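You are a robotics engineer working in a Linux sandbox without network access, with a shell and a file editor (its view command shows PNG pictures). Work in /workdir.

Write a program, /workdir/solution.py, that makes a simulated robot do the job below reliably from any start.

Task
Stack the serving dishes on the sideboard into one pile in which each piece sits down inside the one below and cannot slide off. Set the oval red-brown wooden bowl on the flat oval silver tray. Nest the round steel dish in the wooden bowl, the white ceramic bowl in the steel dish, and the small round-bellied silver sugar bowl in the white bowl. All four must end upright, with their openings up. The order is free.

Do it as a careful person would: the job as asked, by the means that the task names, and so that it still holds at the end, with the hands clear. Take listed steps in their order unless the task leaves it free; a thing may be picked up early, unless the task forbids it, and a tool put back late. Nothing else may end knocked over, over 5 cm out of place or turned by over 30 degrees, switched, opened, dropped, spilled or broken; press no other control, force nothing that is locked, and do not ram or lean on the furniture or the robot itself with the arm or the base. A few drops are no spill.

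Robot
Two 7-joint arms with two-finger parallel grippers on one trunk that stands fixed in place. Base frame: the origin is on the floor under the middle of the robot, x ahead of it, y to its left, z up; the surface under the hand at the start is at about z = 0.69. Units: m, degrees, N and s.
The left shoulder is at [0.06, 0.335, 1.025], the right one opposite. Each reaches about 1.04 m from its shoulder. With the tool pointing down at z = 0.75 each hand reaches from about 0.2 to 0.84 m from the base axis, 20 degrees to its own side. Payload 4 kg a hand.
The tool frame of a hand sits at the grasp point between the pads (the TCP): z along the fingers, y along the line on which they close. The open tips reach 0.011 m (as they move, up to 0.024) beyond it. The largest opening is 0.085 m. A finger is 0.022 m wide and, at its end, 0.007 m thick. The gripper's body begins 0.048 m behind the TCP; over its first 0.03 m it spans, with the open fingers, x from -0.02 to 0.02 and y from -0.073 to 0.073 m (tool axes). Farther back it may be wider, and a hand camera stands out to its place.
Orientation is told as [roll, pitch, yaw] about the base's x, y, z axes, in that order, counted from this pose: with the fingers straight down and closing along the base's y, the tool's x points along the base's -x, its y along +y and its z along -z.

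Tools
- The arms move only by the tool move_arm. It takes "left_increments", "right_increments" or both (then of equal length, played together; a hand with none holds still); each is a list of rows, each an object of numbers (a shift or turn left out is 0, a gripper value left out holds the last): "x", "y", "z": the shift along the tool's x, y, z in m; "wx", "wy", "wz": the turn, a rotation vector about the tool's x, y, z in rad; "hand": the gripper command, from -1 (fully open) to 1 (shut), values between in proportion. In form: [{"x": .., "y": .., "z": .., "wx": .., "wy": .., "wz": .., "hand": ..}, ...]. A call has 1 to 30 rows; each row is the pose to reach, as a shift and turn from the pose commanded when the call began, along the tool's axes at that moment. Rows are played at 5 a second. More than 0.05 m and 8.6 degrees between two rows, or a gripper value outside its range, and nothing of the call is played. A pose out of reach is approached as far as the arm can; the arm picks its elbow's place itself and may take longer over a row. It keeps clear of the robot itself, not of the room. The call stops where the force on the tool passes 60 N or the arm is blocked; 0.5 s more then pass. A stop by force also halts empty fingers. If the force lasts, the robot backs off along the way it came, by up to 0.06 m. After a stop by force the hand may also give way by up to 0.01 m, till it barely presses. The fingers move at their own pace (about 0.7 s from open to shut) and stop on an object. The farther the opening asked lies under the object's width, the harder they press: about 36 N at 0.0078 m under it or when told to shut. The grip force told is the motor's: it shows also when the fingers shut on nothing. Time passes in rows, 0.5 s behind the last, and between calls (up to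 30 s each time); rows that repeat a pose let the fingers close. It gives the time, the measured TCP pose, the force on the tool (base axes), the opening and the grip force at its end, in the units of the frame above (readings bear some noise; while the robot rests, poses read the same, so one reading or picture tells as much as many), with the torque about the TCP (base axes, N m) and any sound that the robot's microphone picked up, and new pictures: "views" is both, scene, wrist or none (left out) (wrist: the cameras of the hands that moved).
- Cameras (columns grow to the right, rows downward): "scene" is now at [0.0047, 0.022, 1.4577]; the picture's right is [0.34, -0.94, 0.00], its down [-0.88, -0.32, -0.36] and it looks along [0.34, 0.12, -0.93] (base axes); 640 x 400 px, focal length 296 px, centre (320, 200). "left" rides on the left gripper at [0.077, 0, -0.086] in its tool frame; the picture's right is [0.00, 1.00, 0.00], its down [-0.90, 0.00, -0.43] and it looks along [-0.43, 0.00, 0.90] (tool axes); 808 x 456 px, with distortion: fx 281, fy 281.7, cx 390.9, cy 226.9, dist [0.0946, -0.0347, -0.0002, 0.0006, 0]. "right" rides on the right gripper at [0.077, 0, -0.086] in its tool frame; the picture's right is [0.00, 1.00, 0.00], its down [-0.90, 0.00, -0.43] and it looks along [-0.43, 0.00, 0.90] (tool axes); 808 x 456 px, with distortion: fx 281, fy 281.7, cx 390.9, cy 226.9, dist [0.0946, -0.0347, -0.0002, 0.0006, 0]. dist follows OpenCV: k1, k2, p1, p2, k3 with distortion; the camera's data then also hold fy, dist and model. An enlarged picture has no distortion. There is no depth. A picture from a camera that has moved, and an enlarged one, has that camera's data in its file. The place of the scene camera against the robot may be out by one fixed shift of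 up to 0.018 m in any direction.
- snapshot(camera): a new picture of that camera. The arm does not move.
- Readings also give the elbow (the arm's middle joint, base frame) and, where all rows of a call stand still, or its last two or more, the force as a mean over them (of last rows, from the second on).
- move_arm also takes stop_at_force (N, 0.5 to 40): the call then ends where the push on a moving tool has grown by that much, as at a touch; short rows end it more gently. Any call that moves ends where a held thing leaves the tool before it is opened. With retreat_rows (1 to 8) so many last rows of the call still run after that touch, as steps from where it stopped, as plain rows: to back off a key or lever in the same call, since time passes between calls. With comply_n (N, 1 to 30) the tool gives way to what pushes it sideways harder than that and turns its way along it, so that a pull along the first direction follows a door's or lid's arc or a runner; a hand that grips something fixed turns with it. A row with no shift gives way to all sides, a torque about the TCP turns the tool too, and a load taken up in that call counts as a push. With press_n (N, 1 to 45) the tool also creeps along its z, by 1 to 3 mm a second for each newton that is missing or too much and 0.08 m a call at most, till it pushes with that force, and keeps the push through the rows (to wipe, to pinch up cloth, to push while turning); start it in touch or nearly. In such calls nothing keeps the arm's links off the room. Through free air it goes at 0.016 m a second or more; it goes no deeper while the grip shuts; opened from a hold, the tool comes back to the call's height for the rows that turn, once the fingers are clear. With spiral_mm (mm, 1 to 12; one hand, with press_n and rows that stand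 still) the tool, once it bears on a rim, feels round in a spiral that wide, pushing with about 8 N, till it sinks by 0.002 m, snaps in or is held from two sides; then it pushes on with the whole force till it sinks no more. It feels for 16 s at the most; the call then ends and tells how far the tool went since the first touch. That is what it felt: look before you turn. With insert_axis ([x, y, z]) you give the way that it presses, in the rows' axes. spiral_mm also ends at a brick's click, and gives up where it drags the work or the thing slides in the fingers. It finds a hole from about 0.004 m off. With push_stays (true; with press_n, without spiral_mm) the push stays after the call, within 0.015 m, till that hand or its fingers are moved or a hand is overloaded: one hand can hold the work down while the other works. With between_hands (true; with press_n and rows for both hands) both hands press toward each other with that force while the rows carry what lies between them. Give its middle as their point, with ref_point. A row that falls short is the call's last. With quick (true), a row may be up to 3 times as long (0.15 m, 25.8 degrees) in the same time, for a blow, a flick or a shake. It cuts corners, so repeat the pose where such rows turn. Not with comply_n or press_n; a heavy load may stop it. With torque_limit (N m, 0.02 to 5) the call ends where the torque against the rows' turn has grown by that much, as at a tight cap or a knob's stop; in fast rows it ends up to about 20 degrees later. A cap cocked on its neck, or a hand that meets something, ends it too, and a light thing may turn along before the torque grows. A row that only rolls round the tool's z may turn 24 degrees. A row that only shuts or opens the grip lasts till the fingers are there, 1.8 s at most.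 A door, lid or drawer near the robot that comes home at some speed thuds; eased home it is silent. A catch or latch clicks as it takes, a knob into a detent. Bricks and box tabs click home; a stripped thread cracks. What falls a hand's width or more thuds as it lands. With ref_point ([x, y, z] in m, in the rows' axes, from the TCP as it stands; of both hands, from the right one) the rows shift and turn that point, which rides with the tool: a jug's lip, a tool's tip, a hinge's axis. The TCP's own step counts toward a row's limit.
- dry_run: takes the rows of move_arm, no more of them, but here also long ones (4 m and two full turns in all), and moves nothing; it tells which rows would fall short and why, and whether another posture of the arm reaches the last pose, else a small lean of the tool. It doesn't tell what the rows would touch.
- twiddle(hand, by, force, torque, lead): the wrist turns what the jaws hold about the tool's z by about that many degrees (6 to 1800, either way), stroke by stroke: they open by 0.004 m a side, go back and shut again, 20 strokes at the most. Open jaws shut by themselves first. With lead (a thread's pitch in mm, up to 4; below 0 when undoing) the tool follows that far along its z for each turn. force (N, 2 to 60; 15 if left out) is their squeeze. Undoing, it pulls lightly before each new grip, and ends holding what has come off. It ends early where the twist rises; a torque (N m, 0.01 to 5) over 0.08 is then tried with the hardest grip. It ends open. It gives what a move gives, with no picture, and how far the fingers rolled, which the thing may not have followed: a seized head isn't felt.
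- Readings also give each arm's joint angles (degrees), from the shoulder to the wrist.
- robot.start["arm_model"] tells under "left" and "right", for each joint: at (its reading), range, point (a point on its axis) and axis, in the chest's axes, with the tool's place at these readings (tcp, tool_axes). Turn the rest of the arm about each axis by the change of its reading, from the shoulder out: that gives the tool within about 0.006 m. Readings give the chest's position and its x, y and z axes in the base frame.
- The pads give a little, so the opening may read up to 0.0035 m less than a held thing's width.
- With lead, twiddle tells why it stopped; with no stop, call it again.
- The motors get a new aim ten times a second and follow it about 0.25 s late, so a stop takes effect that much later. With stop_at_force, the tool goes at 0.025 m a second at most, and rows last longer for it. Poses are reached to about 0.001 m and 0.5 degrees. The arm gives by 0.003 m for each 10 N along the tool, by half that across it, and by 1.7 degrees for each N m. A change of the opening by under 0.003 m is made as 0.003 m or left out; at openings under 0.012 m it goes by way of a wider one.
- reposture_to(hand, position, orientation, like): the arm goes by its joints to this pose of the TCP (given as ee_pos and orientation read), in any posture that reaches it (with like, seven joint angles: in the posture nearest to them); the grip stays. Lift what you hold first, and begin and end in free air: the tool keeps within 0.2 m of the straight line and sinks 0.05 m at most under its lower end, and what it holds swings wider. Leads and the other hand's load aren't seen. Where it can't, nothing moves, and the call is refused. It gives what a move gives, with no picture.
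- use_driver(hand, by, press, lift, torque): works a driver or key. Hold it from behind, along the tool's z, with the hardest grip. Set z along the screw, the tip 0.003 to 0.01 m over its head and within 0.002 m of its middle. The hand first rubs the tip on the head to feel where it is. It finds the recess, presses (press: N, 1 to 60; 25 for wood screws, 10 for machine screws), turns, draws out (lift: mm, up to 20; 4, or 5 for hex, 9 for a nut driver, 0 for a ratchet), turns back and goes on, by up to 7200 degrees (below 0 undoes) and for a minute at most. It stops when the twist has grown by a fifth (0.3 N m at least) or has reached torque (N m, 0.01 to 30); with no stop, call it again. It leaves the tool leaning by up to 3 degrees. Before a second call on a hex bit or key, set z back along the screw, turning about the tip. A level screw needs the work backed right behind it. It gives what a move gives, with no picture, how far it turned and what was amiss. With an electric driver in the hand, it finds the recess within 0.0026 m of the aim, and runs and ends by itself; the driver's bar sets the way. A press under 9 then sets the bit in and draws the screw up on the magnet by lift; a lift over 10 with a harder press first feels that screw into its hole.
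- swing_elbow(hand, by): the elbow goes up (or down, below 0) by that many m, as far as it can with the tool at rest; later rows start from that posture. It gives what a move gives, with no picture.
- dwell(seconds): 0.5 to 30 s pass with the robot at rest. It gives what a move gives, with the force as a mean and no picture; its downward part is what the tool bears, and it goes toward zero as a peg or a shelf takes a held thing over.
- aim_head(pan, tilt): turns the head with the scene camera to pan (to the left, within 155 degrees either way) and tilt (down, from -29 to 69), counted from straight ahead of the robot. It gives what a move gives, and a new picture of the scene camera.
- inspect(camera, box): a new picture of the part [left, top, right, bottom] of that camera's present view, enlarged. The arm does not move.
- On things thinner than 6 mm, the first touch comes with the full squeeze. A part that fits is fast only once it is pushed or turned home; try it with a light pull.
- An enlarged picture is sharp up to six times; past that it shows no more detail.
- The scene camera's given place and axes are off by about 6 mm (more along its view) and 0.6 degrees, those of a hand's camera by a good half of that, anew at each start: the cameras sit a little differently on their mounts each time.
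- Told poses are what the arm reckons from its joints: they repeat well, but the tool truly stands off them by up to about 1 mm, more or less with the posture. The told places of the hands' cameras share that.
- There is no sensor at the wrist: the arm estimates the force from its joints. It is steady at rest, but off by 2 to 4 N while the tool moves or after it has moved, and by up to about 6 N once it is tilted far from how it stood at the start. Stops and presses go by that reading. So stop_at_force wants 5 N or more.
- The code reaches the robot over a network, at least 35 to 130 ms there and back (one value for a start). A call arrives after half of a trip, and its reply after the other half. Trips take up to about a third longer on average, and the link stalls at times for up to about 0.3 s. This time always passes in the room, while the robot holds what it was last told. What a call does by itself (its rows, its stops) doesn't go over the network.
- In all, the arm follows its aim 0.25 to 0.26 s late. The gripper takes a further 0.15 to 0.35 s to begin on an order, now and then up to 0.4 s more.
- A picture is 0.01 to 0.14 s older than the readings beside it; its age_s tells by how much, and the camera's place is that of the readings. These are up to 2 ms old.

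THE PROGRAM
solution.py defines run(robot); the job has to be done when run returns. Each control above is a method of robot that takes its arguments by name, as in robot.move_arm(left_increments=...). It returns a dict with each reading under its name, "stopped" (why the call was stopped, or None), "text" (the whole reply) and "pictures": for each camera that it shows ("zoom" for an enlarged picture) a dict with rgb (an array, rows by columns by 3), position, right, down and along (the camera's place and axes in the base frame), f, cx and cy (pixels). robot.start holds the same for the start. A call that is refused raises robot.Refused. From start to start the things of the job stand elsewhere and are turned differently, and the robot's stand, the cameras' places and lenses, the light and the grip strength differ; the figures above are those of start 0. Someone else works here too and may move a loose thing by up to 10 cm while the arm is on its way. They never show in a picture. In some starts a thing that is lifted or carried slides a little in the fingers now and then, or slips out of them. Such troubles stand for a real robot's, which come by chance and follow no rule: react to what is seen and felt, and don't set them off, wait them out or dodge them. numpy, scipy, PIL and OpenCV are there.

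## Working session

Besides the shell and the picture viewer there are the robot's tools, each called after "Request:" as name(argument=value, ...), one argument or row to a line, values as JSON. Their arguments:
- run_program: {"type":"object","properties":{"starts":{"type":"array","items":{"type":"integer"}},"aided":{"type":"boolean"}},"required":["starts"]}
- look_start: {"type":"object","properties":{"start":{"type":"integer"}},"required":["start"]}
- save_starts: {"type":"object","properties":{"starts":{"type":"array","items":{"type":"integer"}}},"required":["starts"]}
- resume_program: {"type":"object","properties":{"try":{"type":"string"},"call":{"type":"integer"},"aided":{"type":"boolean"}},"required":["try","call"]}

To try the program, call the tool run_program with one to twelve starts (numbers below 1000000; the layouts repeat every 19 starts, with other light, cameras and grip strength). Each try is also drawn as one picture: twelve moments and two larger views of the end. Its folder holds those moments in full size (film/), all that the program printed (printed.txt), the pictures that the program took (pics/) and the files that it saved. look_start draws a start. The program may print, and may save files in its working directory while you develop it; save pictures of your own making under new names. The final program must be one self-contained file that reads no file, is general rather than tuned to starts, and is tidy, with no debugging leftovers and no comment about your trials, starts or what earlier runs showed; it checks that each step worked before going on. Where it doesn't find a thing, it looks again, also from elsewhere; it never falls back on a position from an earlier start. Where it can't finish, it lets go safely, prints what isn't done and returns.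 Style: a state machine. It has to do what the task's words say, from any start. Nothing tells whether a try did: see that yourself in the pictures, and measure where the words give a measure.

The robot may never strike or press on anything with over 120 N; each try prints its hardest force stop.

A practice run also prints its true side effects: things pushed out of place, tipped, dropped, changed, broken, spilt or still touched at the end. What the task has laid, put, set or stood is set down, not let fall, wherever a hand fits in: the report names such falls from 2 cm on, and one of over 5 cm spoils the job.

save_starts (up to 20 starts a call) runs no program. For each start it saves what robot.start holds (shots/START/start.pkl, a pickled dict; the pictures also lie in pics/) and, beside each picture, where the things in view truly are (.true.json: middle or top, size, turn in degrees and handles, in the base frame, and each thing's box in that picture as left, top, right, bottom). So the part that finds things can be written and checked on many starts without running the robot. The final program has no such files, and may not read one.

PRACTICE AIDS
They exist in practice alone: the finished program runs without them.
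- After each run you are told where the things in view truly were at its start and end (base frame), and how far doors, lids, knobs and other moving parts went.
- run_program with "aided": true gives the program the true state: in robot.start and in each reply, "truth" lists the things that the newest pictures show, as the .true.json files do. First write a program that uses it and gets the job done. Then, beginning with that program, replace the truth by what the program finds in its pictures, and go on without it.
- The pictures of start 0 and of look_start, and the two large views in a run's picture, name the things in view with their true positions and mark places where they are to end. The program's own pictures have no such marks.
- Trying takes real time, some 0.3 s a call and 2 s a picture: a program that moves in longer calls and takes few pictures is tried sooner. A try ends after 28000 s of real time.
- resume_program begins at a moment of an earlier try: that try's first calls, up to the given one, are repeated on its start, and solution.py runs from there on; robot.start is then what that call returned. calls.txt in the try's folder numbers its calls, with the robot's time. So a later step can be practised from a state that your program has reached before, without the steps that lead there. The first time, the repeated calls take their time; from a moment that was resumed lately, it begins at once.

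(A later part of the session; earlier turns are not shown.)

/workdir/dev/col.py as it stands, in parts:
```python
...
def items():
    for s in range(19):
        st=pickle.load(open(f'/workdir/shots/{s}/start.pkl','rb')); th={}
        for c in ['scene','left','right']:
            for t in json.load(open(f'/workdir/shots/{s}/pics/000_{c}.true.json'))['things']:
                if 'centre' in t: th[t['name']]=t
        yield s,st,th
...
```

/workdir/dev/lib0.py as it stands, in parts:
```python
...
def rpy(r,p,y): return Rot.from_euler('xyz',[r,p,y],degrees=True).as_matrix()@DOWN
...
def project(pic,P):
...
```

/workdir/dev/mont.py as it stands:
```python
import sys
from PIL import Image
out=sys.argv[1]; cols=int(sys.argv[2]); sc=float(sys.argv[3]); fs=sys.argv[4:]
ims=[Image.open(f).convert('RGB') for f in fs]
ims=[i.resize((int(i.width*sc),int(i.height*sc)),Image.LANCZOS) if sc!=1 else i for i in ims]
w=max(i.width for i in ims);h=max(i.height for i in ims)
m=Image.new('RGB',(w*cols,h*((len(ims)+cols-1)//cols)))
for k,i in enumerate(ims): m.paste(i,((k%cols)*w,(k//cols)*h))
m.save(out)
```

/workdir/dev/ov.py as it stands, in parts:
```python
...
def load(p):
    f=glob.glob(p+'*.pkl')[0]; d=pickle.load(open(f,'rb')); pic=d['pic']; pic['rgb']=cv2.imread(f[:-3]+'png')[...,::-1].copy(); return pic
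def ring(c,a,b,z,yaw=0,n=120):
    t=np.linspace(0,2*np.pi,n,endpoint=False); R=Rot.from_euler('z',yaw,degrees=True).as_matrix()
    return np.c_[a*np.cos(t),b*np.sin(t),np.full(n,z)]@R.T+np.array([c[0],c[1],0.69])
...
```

View /workdir/start0/pics/000_scene.png

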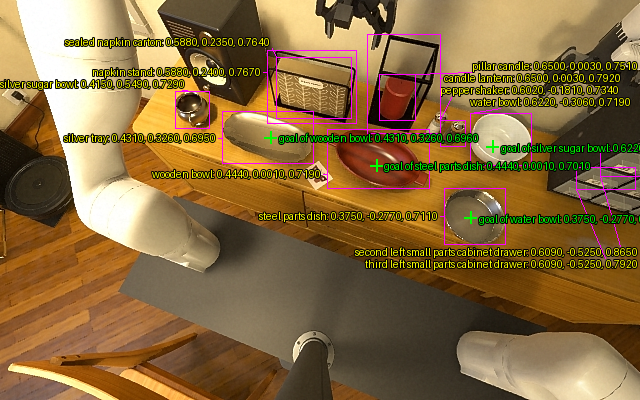

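```bash
cd /workdir; python3 dev/mont.py dev/a.png 2 1.0 runs/005_start19/v01*.png runs/005_start19/v02*.png runs/005_start21/v01*.png runs/005_start21/v02*.png runs/005_start30/v01*.png runs/005_start30/v02*.png; python3 - <<'E'
import pickle
t=pickle.load(open('/workdir/dev/truth19.pkl','rb'))
N=['silver tray','wooden bowl','steel parts dish','water bowl','silver sugar bowl']
for k in sorted(t):
    print(k,' | '.join('%.3f %.3f %4d'%(t[k][n]['centre'][0],t[k][n]['centre'][1],t[k][n]['yaw']) if n in t[k] else 'NA' for n in N))
print({n:(v.get('centre'),v.get('size')) for n,v in t[0].items()})
E
```

```text
0 0.431 0.326  -92 | 0.444 0.001  -98 | 0.375 -0.277  -81 | 0.622 -0.306   88 | 0.415 0.549 -150
1 0.381 0.176  -92 | 0.394 -0.149  -98 | 0.384 -0.452    4 | 0.591 -0.520  -52 | 0.313 0.469   76
2 0.364 0.237  -85 | 0.334 -0.183  -88 | 0.358 -0.510  -58 | 0.606 -0.483 -140 | 0.365 0.482   11
3 0.381 0.126  -92 | 0.394 -0.199  -98 | 0.342 -0.552 -145 | 0.561 -0.587  104 | 0.360 0.429   35
4 0.381 0.176  -92 | 0.394 -0.149  -98 | 0.375 -0.395  179 | 0.597 -0.481  -21 | 0.324 0.393  176
5 0.431 0.126  -92 | 0.428 -0.177   90 | 0.399 -0.480 -126 | 0.610 -0.530  -90 | 0.386 0.375  -95
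6 0.381 0.226  -92 | 0.394 -0.099  -98 | 0.369 -0.598   71 | 0.589 -0.434  -88 | 0.376 0.455 -108
7 0.331 0.176  -92 | 0.314 -0.202   66 | 0.320 -0.543   34 | 0.561 -0.543   78 | 0.349 0.534  -77
8 0.381 0.176  -92 | 0.358 -0.240  112 | 0.350 -0.629  -87 | 0.553 -0.533 -180 | 0.383 0.457  -77
9 0.331 0.226  -92 | 0.285 -0.095   87 | 0.349 -0.398  -83 | 0.544 -0.436 -178 | 0.346 0.590    4
10 0.381 0.176  -92 | 0.394 -0.149  -98 | 0.360 -0.565  -58 | 0.611 -0.493   23 | 0.348 0.423  131
11 0.326 0.238  -89 | 0.371 -0.197    0 | 0.317 -0.465  -89 | 0.596 -0.544   50 | 0.320 0.446  174
12 0.322 0.167   85 | 0.355 -0.168   68 | 0.361 -0.528   -3 | 0.607 -0.462  -79 | 0.339 0.494  -67
13 0.381 0.126  -92 | 0.394 -0.199  -98 | 0.370 -0.470  -90 | 0.544 -0.536  -86 | 0.382 0.464  177
14 0.381 0.176  -92 | 0.335 -0.174  -86 | 0.339 -0.466   66 | 0.529 -0.480  -87 | 0.363 0.427   43
15 0.381 0.126  -92 | 0.394 -0.199  -98 | 0.355 -0.511 -125 | 0.588 -0.566  145 | 0.348 0.427   59
16 0.431 0.326  -92 | 0.436 0.010  -87 | 0.408 -0.309    7 | 0.597 -0.379  170 | 0.427 0.557 -125
17 0.431 0.126  -92 | 0.425 -0.311  -89 | 0.429 -0.581   -3 | 0.619 -0.591  -82 | 0.382 0.353   40
18 0.348 0.284  -94 | 0.394 -0.099  -98 | 0.370 -0.370  -90 | 0.407 -0.555  162 | 0.327 0.579   29
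{'wooden bowl': ([0.444, 0.001, 0.719], [0.286, 0.153, 0.058]), 'silver tray': ([0.431, 0.326, 0.695], [0.278, 0.134, 0.011]), 'steel parts dish': ([0.375, -0.277, 0.711], [0.15, 0.146, 0.042]), 'water bowl': ([0.622, -0.306, 0.719], [0.156, 0.152, 0.059]), 'silver sugar bowl': ([0.415, 0.549, 0.729], [0.113, 0.089, 0.077]), 'top left small parts cabinet drawer': ([0.609, -0.525, 0.938], None), 'second left small parts cabinet drawer': ([0.609, -0.525, 0.865], None), 'sealed napkin carton': ([0.588, 0.235, 0.764], [0.2, 0.05, 0.14]), 'pepper shaker': ([0.602, -0.181, 0.734], [0.042, 0.042, 0.088]), 'third left small parts cabinet drawer': ([0.609, -0.525, 0.792], None), 'candle lantern': ([0.65, 0.003, 0.792], [0.13, 0.13, 0.204]), 'napkin stand': ([0.588, 0.24, 0.767], [0.231, 0.07, 0.154]), 'pillar candle': ([0.65, 0.003, 0.751], [0.08, 0.08, 0.11])}
```

View /workdir/dev/a.png

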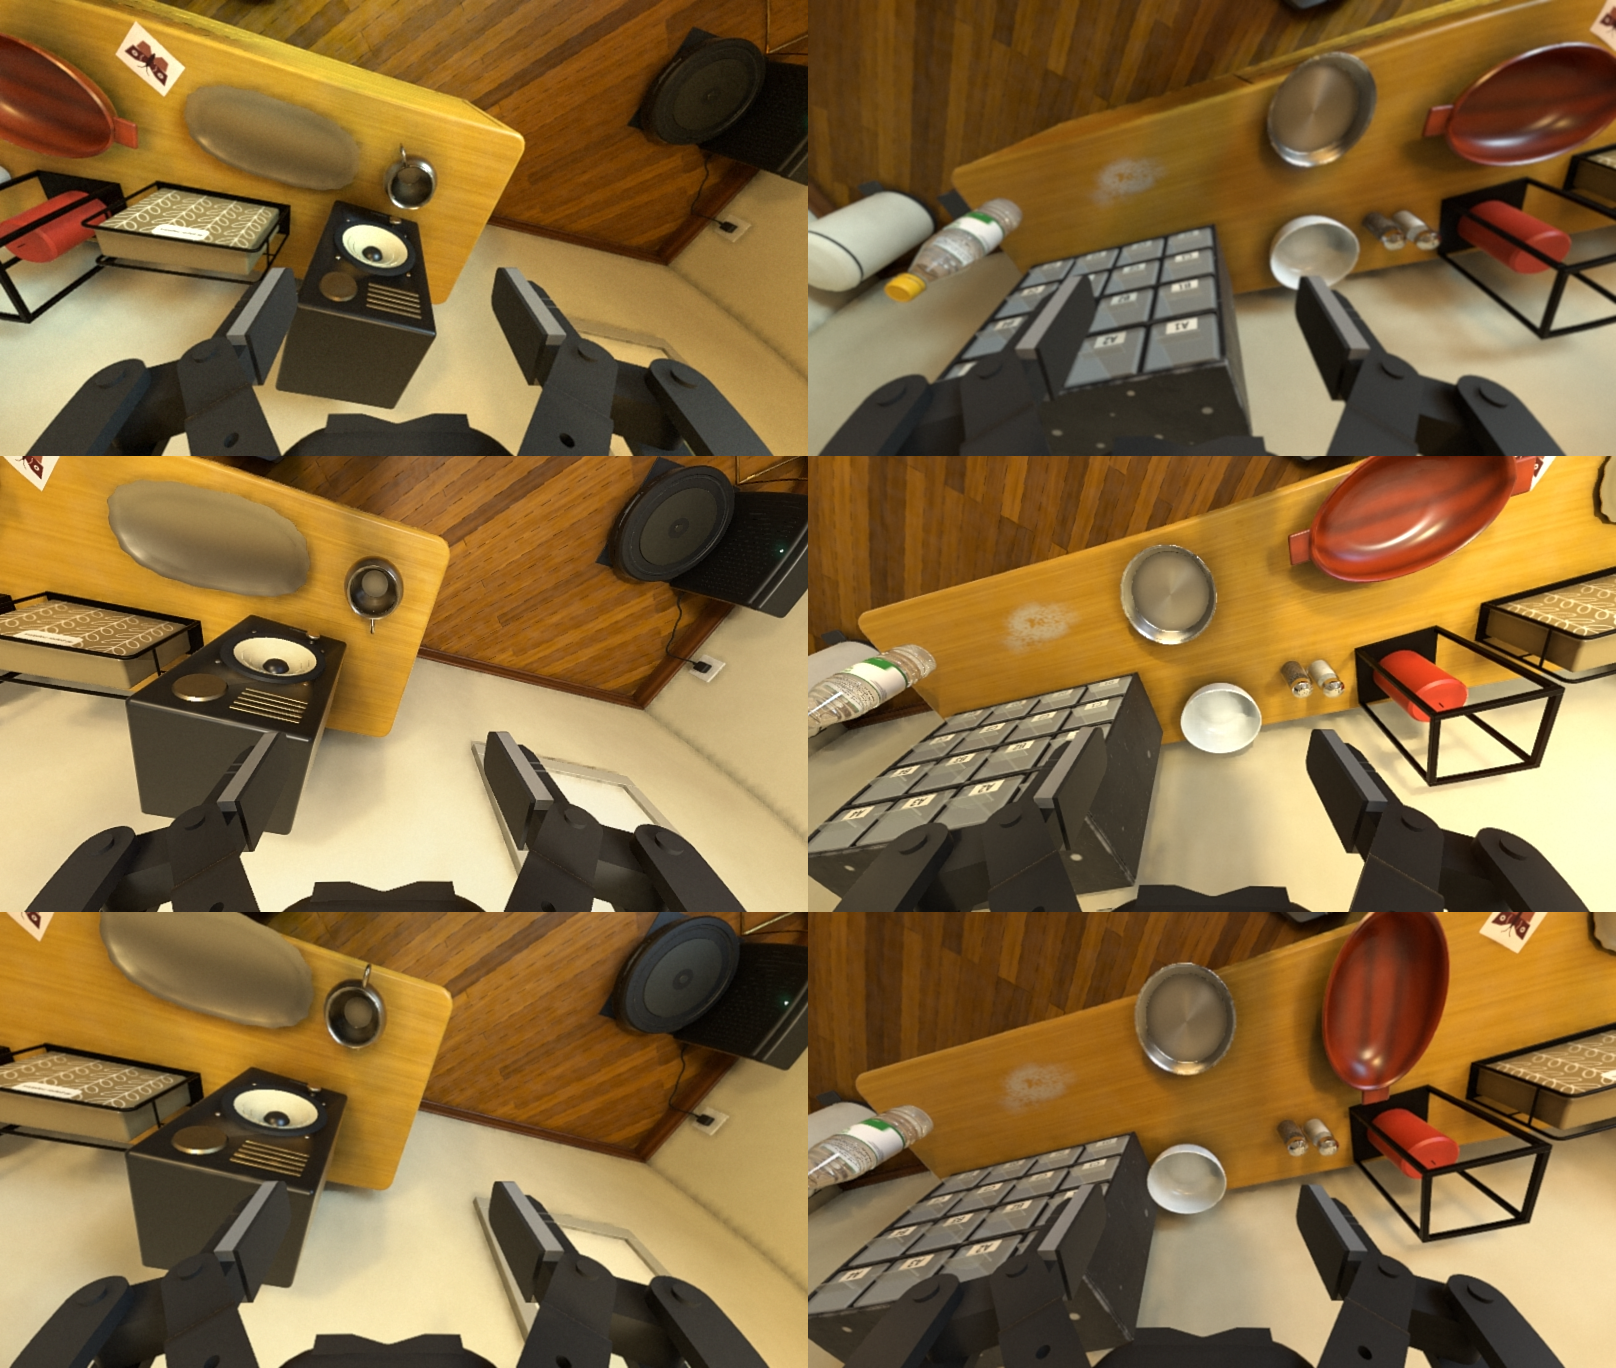

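```bash
cd /workdir; cat > dev/col2.py <<'E'
import sys; sys.path.insert(0,'/workdir/dev')
from ov import *
import matplotlib
E
python3 -c "import matplotlib; print(matplotlib.__version__)"; cat > dev/col2.py <<'E'
import sys; sys.path.insert(0,'/workdir/dev')
from ov import *
T=pickle.load(open('/workdir/dev/truth19.pkl','rb'))
ims=[]
for s in (19,21,30,26,36,37):
    for v in ('v01','v02'):
        pic=load(f'/workdir/runs/005_start{s}/{v}')
        l=np.log(cv2.GaussianBlur(pic['rgb'].astype(np.float32),(0,0),1.0)+12)
        a=l[...,0]-l[...,1]; b=l[...,1]-l[...,2]
        t=T[s%19]; out=[]
        S={'silver tray':(.12,.055,.011),'wooden bowl':(.11,.07,.058),'steel parts dish':(.068,.068,.042),'water bowl':(.07,.07,.059),'silver sugar bowl':(.033,.033,.077)}
        def stat(P):
            uv=project(pic,P).round().astype(int); ok=(uv[:,0]>0)&(uv[:,0]<807)&(uv[:,1]>0)&(uv[:,1]<270)&((P-pic['position'])@pic['along']>0.55*np.linalg.norm(P-pic['position'],axis=1))
            if ok.mean()<0.5: return None
            u,w=uv[ok].T
            return ' '.join('%.2f/%.2f/%.2f'%tuple(np.percentile(x[w,u],[10,50,90])) for x in (a,b,l[...,1]))
        for n,(aa,bb,h) in S.items():
            c=np.array(t[n]['centre']); 
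            if 'sugar' in n: y=np.radians(t[n]['yaw']); c[:2]-=0.012*np.array([np.cos(y),np.sin(y)])
            P=np.vstack([ring(c,aa*k,bb*k,h,t[n]['yaw'],40) for k in (.3,.55,.75,.9,1)])
            r=stat(P)
            if r: out.append((n[:9],r))
        g=np.mgrid[.3:.5:.01,-.7:.6:.01].reshape(2,-1).T; P=np.c_[g,np.full(len(g),.69)]
        P=P[(P[:,1]>0)==(v=='v01')]
        out.append(('all',stat(P)))
        for o in out: print(s,v,*o)
E
python3 dev/col2.py | sort -k3,4 | cut -c1-90
```

```text
37 v02 all 0.05/0.34/0.72 0.10/0.51/1.04 4.26/4.83/5.23
26 v01 all 0.12/0.29/0.33 0.31/0.73/1.12 3.83/4.62/4.88
21 v02 all 0.13/0.32/0.73 0.29/0.96/1.18 4.38/4.94/5.20
36 v02 all 0.15/0.34/0.76 0.30/0.89/1.13 3.96/4.65/5.05
26 v02 all 0.15/0.37/0.74 0.26/0.97/1.14 4.07/4.64/4.94
19 v01 all 0.17/0.25/0.38 0.46/0.91/1.12 4.34/4.85/5.19
21 v01 all 0.17/0.29/0.33 0.34/0.92/1.14 4.60/5.00/5.16
37 v01 all 0.17/0.31/0.34 0.30/0.91/1.10 4.64/4.98/5.15
30 v01 all 0.18/0.30/0.36 0.39/1.02/1.20 4.54/4.89/5.08
30 v02 all 0.18/0.41/0.82 0.32/1.01/1.25 3.99/4.68/5.02
36 v01 all 0.19/0.31/0.37 0.39/0.94/1.13 4.45/4.82/5.07
19 v02 all 0.19/0.32/0.43 0.34/0.95/1.14 4.19/4.61/4.83
19 v01 silver su 0.05/0.17/0.23 0.27/0.45/0.61 3.75/4.23/4.90
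21 v01 silver su 0.14/0.18/0.24 0.26/0.37/0.50 3.88/4.39/4.83
26 v01 silver su 0.12/0.16/0.21 0.28/0.40/0.51 3.74/4.16/4.59
30 v01 silver su 0.09/0.18/0.23 0.23/0.42/0.55 3.71/4.17/4.69
36 v01 silver su 0.10/0.18/0.23 0.20/0.37/0.50 3.65/4.14/4.50
37 v01 silver su 0.13/0.20/0.25 0.27/0.38/0.49 3.91/4.44/4.91
19 v01 silver tr 0.18/0.21/0.22 0.48/0.52/0.56 4.55/4.73/4.86
21 v01 silver tr 0.16/0.18/0.20 0.33/0.43/0.47 4.65/4.86/4.99
26 v01 silver tr 0.13/0.15/0.17 0.31/0.35/0.44 4.30/4.42/4.57
30 v01 silver tr 0.17/0.18/0.19 0.38/0.42/0.44 4.59/4.73/4.91
36 v01 silver tr 0.18/0.21/0.23 0.35/0.46/0.50 4.48/4.61/4.72
36 v02 silver tr 0.16/0.20/0.21 0.35/0.46/0.49 4.43/4.71/4.78
37 v01 silver tr 0.15/0.20/0.22 0.29/0.40/0.46 4.67/4.89/5.01
19 v02 steel par 0.11/0.20/0.22 0.24/0.37/0.42 4.20/4.57/4.86
21 v02 steel par 0.08/0.13/0.14 0.22/0.30/0.33 4.66/4.94/5.18
26 v02 steel par 0.12/0.15/0.16 0.22/0.27/0.31 4.29/4.58/4.73
30 v02 steel par 0.14/0.17/0.18 0.24/0.31/0.34 4.38/4.68/4.84
36 v02 steel par 0.10/0.15/0.16 0.20/0.31/0.35 4.34/4.57/4.98
37 v02 steel par 0.11/0.15/0.17 0.17/0.26/0.30 4.53/4.91/5.18
19 v02 water bow 0.02/0.06/0.10 0.13/0.17/0.25 4.72/4.99/5.14
21 v02 water bow 0.01/0.02/0.03 0.12/0.14/0.17 5.20/5.42/5.56
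26 v02 water bow 0.04/0.05/0.06 0.11/0.14/0.16 4.89/5.16/5.33
37 v02 water bow 0.03/0.05/0.07 0.06/0.10/0.14 4.84/5.25/5.48
19 v01 wooden bo 0.60/0.73/0.82 0.45/0.55/0.72 3.80/3.97/4.31
19 v02 wooden bo 0.43/0.70/0.87 0.17/0.50/0.62 3.47/3.90/4.33
21 v02 wooden bo 0.48/0.72/0.94 0.23/0.46/0.82 3.99/4.40/4.82
26 v02 wooden bo 0.51/0.74/0.98 0.28/0.44/0.78 3.73/4.14/4.55
30 v02 wooden bo 0.61/0.80/1.00 0.41/0.55/0.79 3.47/4.03/4.31
36 v02 wooden bo 0.52/0.77/0.98 0.27/0.51/0.77 3.44/4.02/4.34
37 v02 wooden bo 0.49/0.71/0.98 0.23/0.41/0.74 3.70/4.31/4.70Traceback (most recent call last):
  File "<string>", line 1, in <module>
    import matplotlib; print(matplotlib.__version__)
    ^^^^^^^^^^^^^^^^^
ModuleNotFoundError: No module named 'matplotlib'
```

```bash
cd /workdir; python3 dev/mont.py dev/a.png 3 0.66 runs/004_start0/v0[1-9]*.png runs/004_start0/v1[0-6]*.png; python3 - <<'E'
import pickle,numpy as np
for s in (0,1,2,3,4,5):
    d=pickle.load(open(f'/workdir/shots/{s}/start.pkl','rb'))
    import sys; sys.path.insert(0,'/workdir/dev')
    from lib0 import rpy
    for h in ('left','right'):
        p=d['pictures'][h]; R=rpy(*d[h+'_orientation']); 
        print(s,h,np.round(R.T@(np.array(p['position'])-d[h+'_ee_pos']),4),np.round(R.T@p['along'],3),p['f'],p['cx'],p['cy'],p['dist'], d[h+'_ee_pos'], d[h+'_joint angles'])
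E
```

```text
0 left [ 0.0779 -0.0008 -0.0861] [-0.431  0.002  0.902] 281.0 390.9 226.9 [ 0.0946 -0.0347 -0.0002  0.0006  0.    ] [0.5291, 0.1264, 1.0139] [3.4, 33.5, -36.0, 72.7, 19.3, 79.7, 141.7]
0 right [ 0.0769  0.0009 -0.0866] [-0.431  0.001  0.902] 281.0 390.9 226.9 [ 0.0946 -0.0347 -0.0002  0.0006  0.    ] [0.5454, -0.3093, 0.9837] [-30.7, 39.7, -60.6, 81.6, 34.6, 78.5, 149.1]
1 left [ 0.0777  0.0009 -0.0863] [-0.429 -0.001  0.903] 281.0 390.9 226.9 [ 0.0946 -0.0347 -0.0002  0.0006  0.    ] [0.3751, -0.0312, 0.9862] [37.7, 27.2, -17.2, 83.6, 8.2, 70.5, 124.2]
1 right [ 0.076   0.0004 -0.0866] [-0.43  -0.001  0.903] 281.0 390.9 226.9 [ 0.0946 -0.0347 -0.0002  0.0006  0.    ] [0.4295, -0.4322, 1.0682] [42.3, 24.9, 85.7, 92.7, -24.9, 85.6, -135.1]
2 left [ 0.0766 -0.0009 -0.0861] [-0.429  0.001  0.903] 281.0 390.9 226.9 [ 0.0946 -0.0347 -0.0002  0.0006  0.    ] [0.5379, -0.0756, 1.0238] [41.4, 48.2, 4.0, 36.7, -3.0, 95.3, 141.0]
2 right [ 0.0772  0.     -0.0864] [-0.428 -0.     0.904] 281.0 390.9 226.9 [ 0.0946 -0.0347 -0.0002  0.0006  0.    ] [0.5264, -0.5375, 0.9666] [-2.8, 33.5, 36.2, 80.6, -20.1, 72.3, -139.5]
3 left [ 0.0774  0.0008 -0.0863] [-0.43   0.     0.903] 281.0 390.9 226.9 [ 0.0946 -0.0347 -0.0002  0.0006  0.    ] [0.5426, -0.0317, 1.0641] [33.6, 44.4, -10.0, 37.4, 7.0, 98.5, 140.3]
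3 right [ 0.0764 -0.     -0.0866] [-0.43   0.     0.903] 281.0 390.9 226.9 [ 0.0946 -0.0347 -0.0002  0.0006  0.    ] [0.4434, -0.4977, 1.0696] [7.8, 17.2, 43.5, 85.7, -11.8, 81.8, -143.9]
4 left [ 0.0762 -0.0007 -0.0863] [-0.43   0.001  0.903] 281.0 390.9 226.9 [ 0.0946 -0.0347 -0.0002  0.0006  0.    ] [0.3761, 0.0022, 0.9796] [51.5, 23.1, 8.1, 89.9, -3.4, 67.2, 137.3]
4 right [ 0.0771 -0.0001 -0.0865] [-0.43  -0.001  0.903] 281.0 390.9 226.9 [ 0.0946 -0.0347 -0.0002  0.0006  0.    ] [0.5187, -0.4922, 1.0426] [11.0, 30.5, 52.6, 76.4, -23.8, 84.4, -140.1]
5 left [ 0.0775 -0.001  -0.0865] [-0.43   0.     0.903] 281.0 390.9 226.9 [ 0.0946 -0.0347 -0.0002  0.0006  0.    ] [0.3754, -0.022, 1.0184] [43.6, 24.0, -6.7, 81.2, 2.8, 74.9, 129.5]
5 right [ 0.0767  0.0007 -0.0865] [-0.43   0.     0.903] 281.0 390.9 226.9 [ 0.0946 -0.0347 -0.0002  0.0006  0.    ] [0.4299, -0.4882, 1.0676] [13.6, 15.6, 49.1, 89.0, -11.9, 80.7, -143.6]
```

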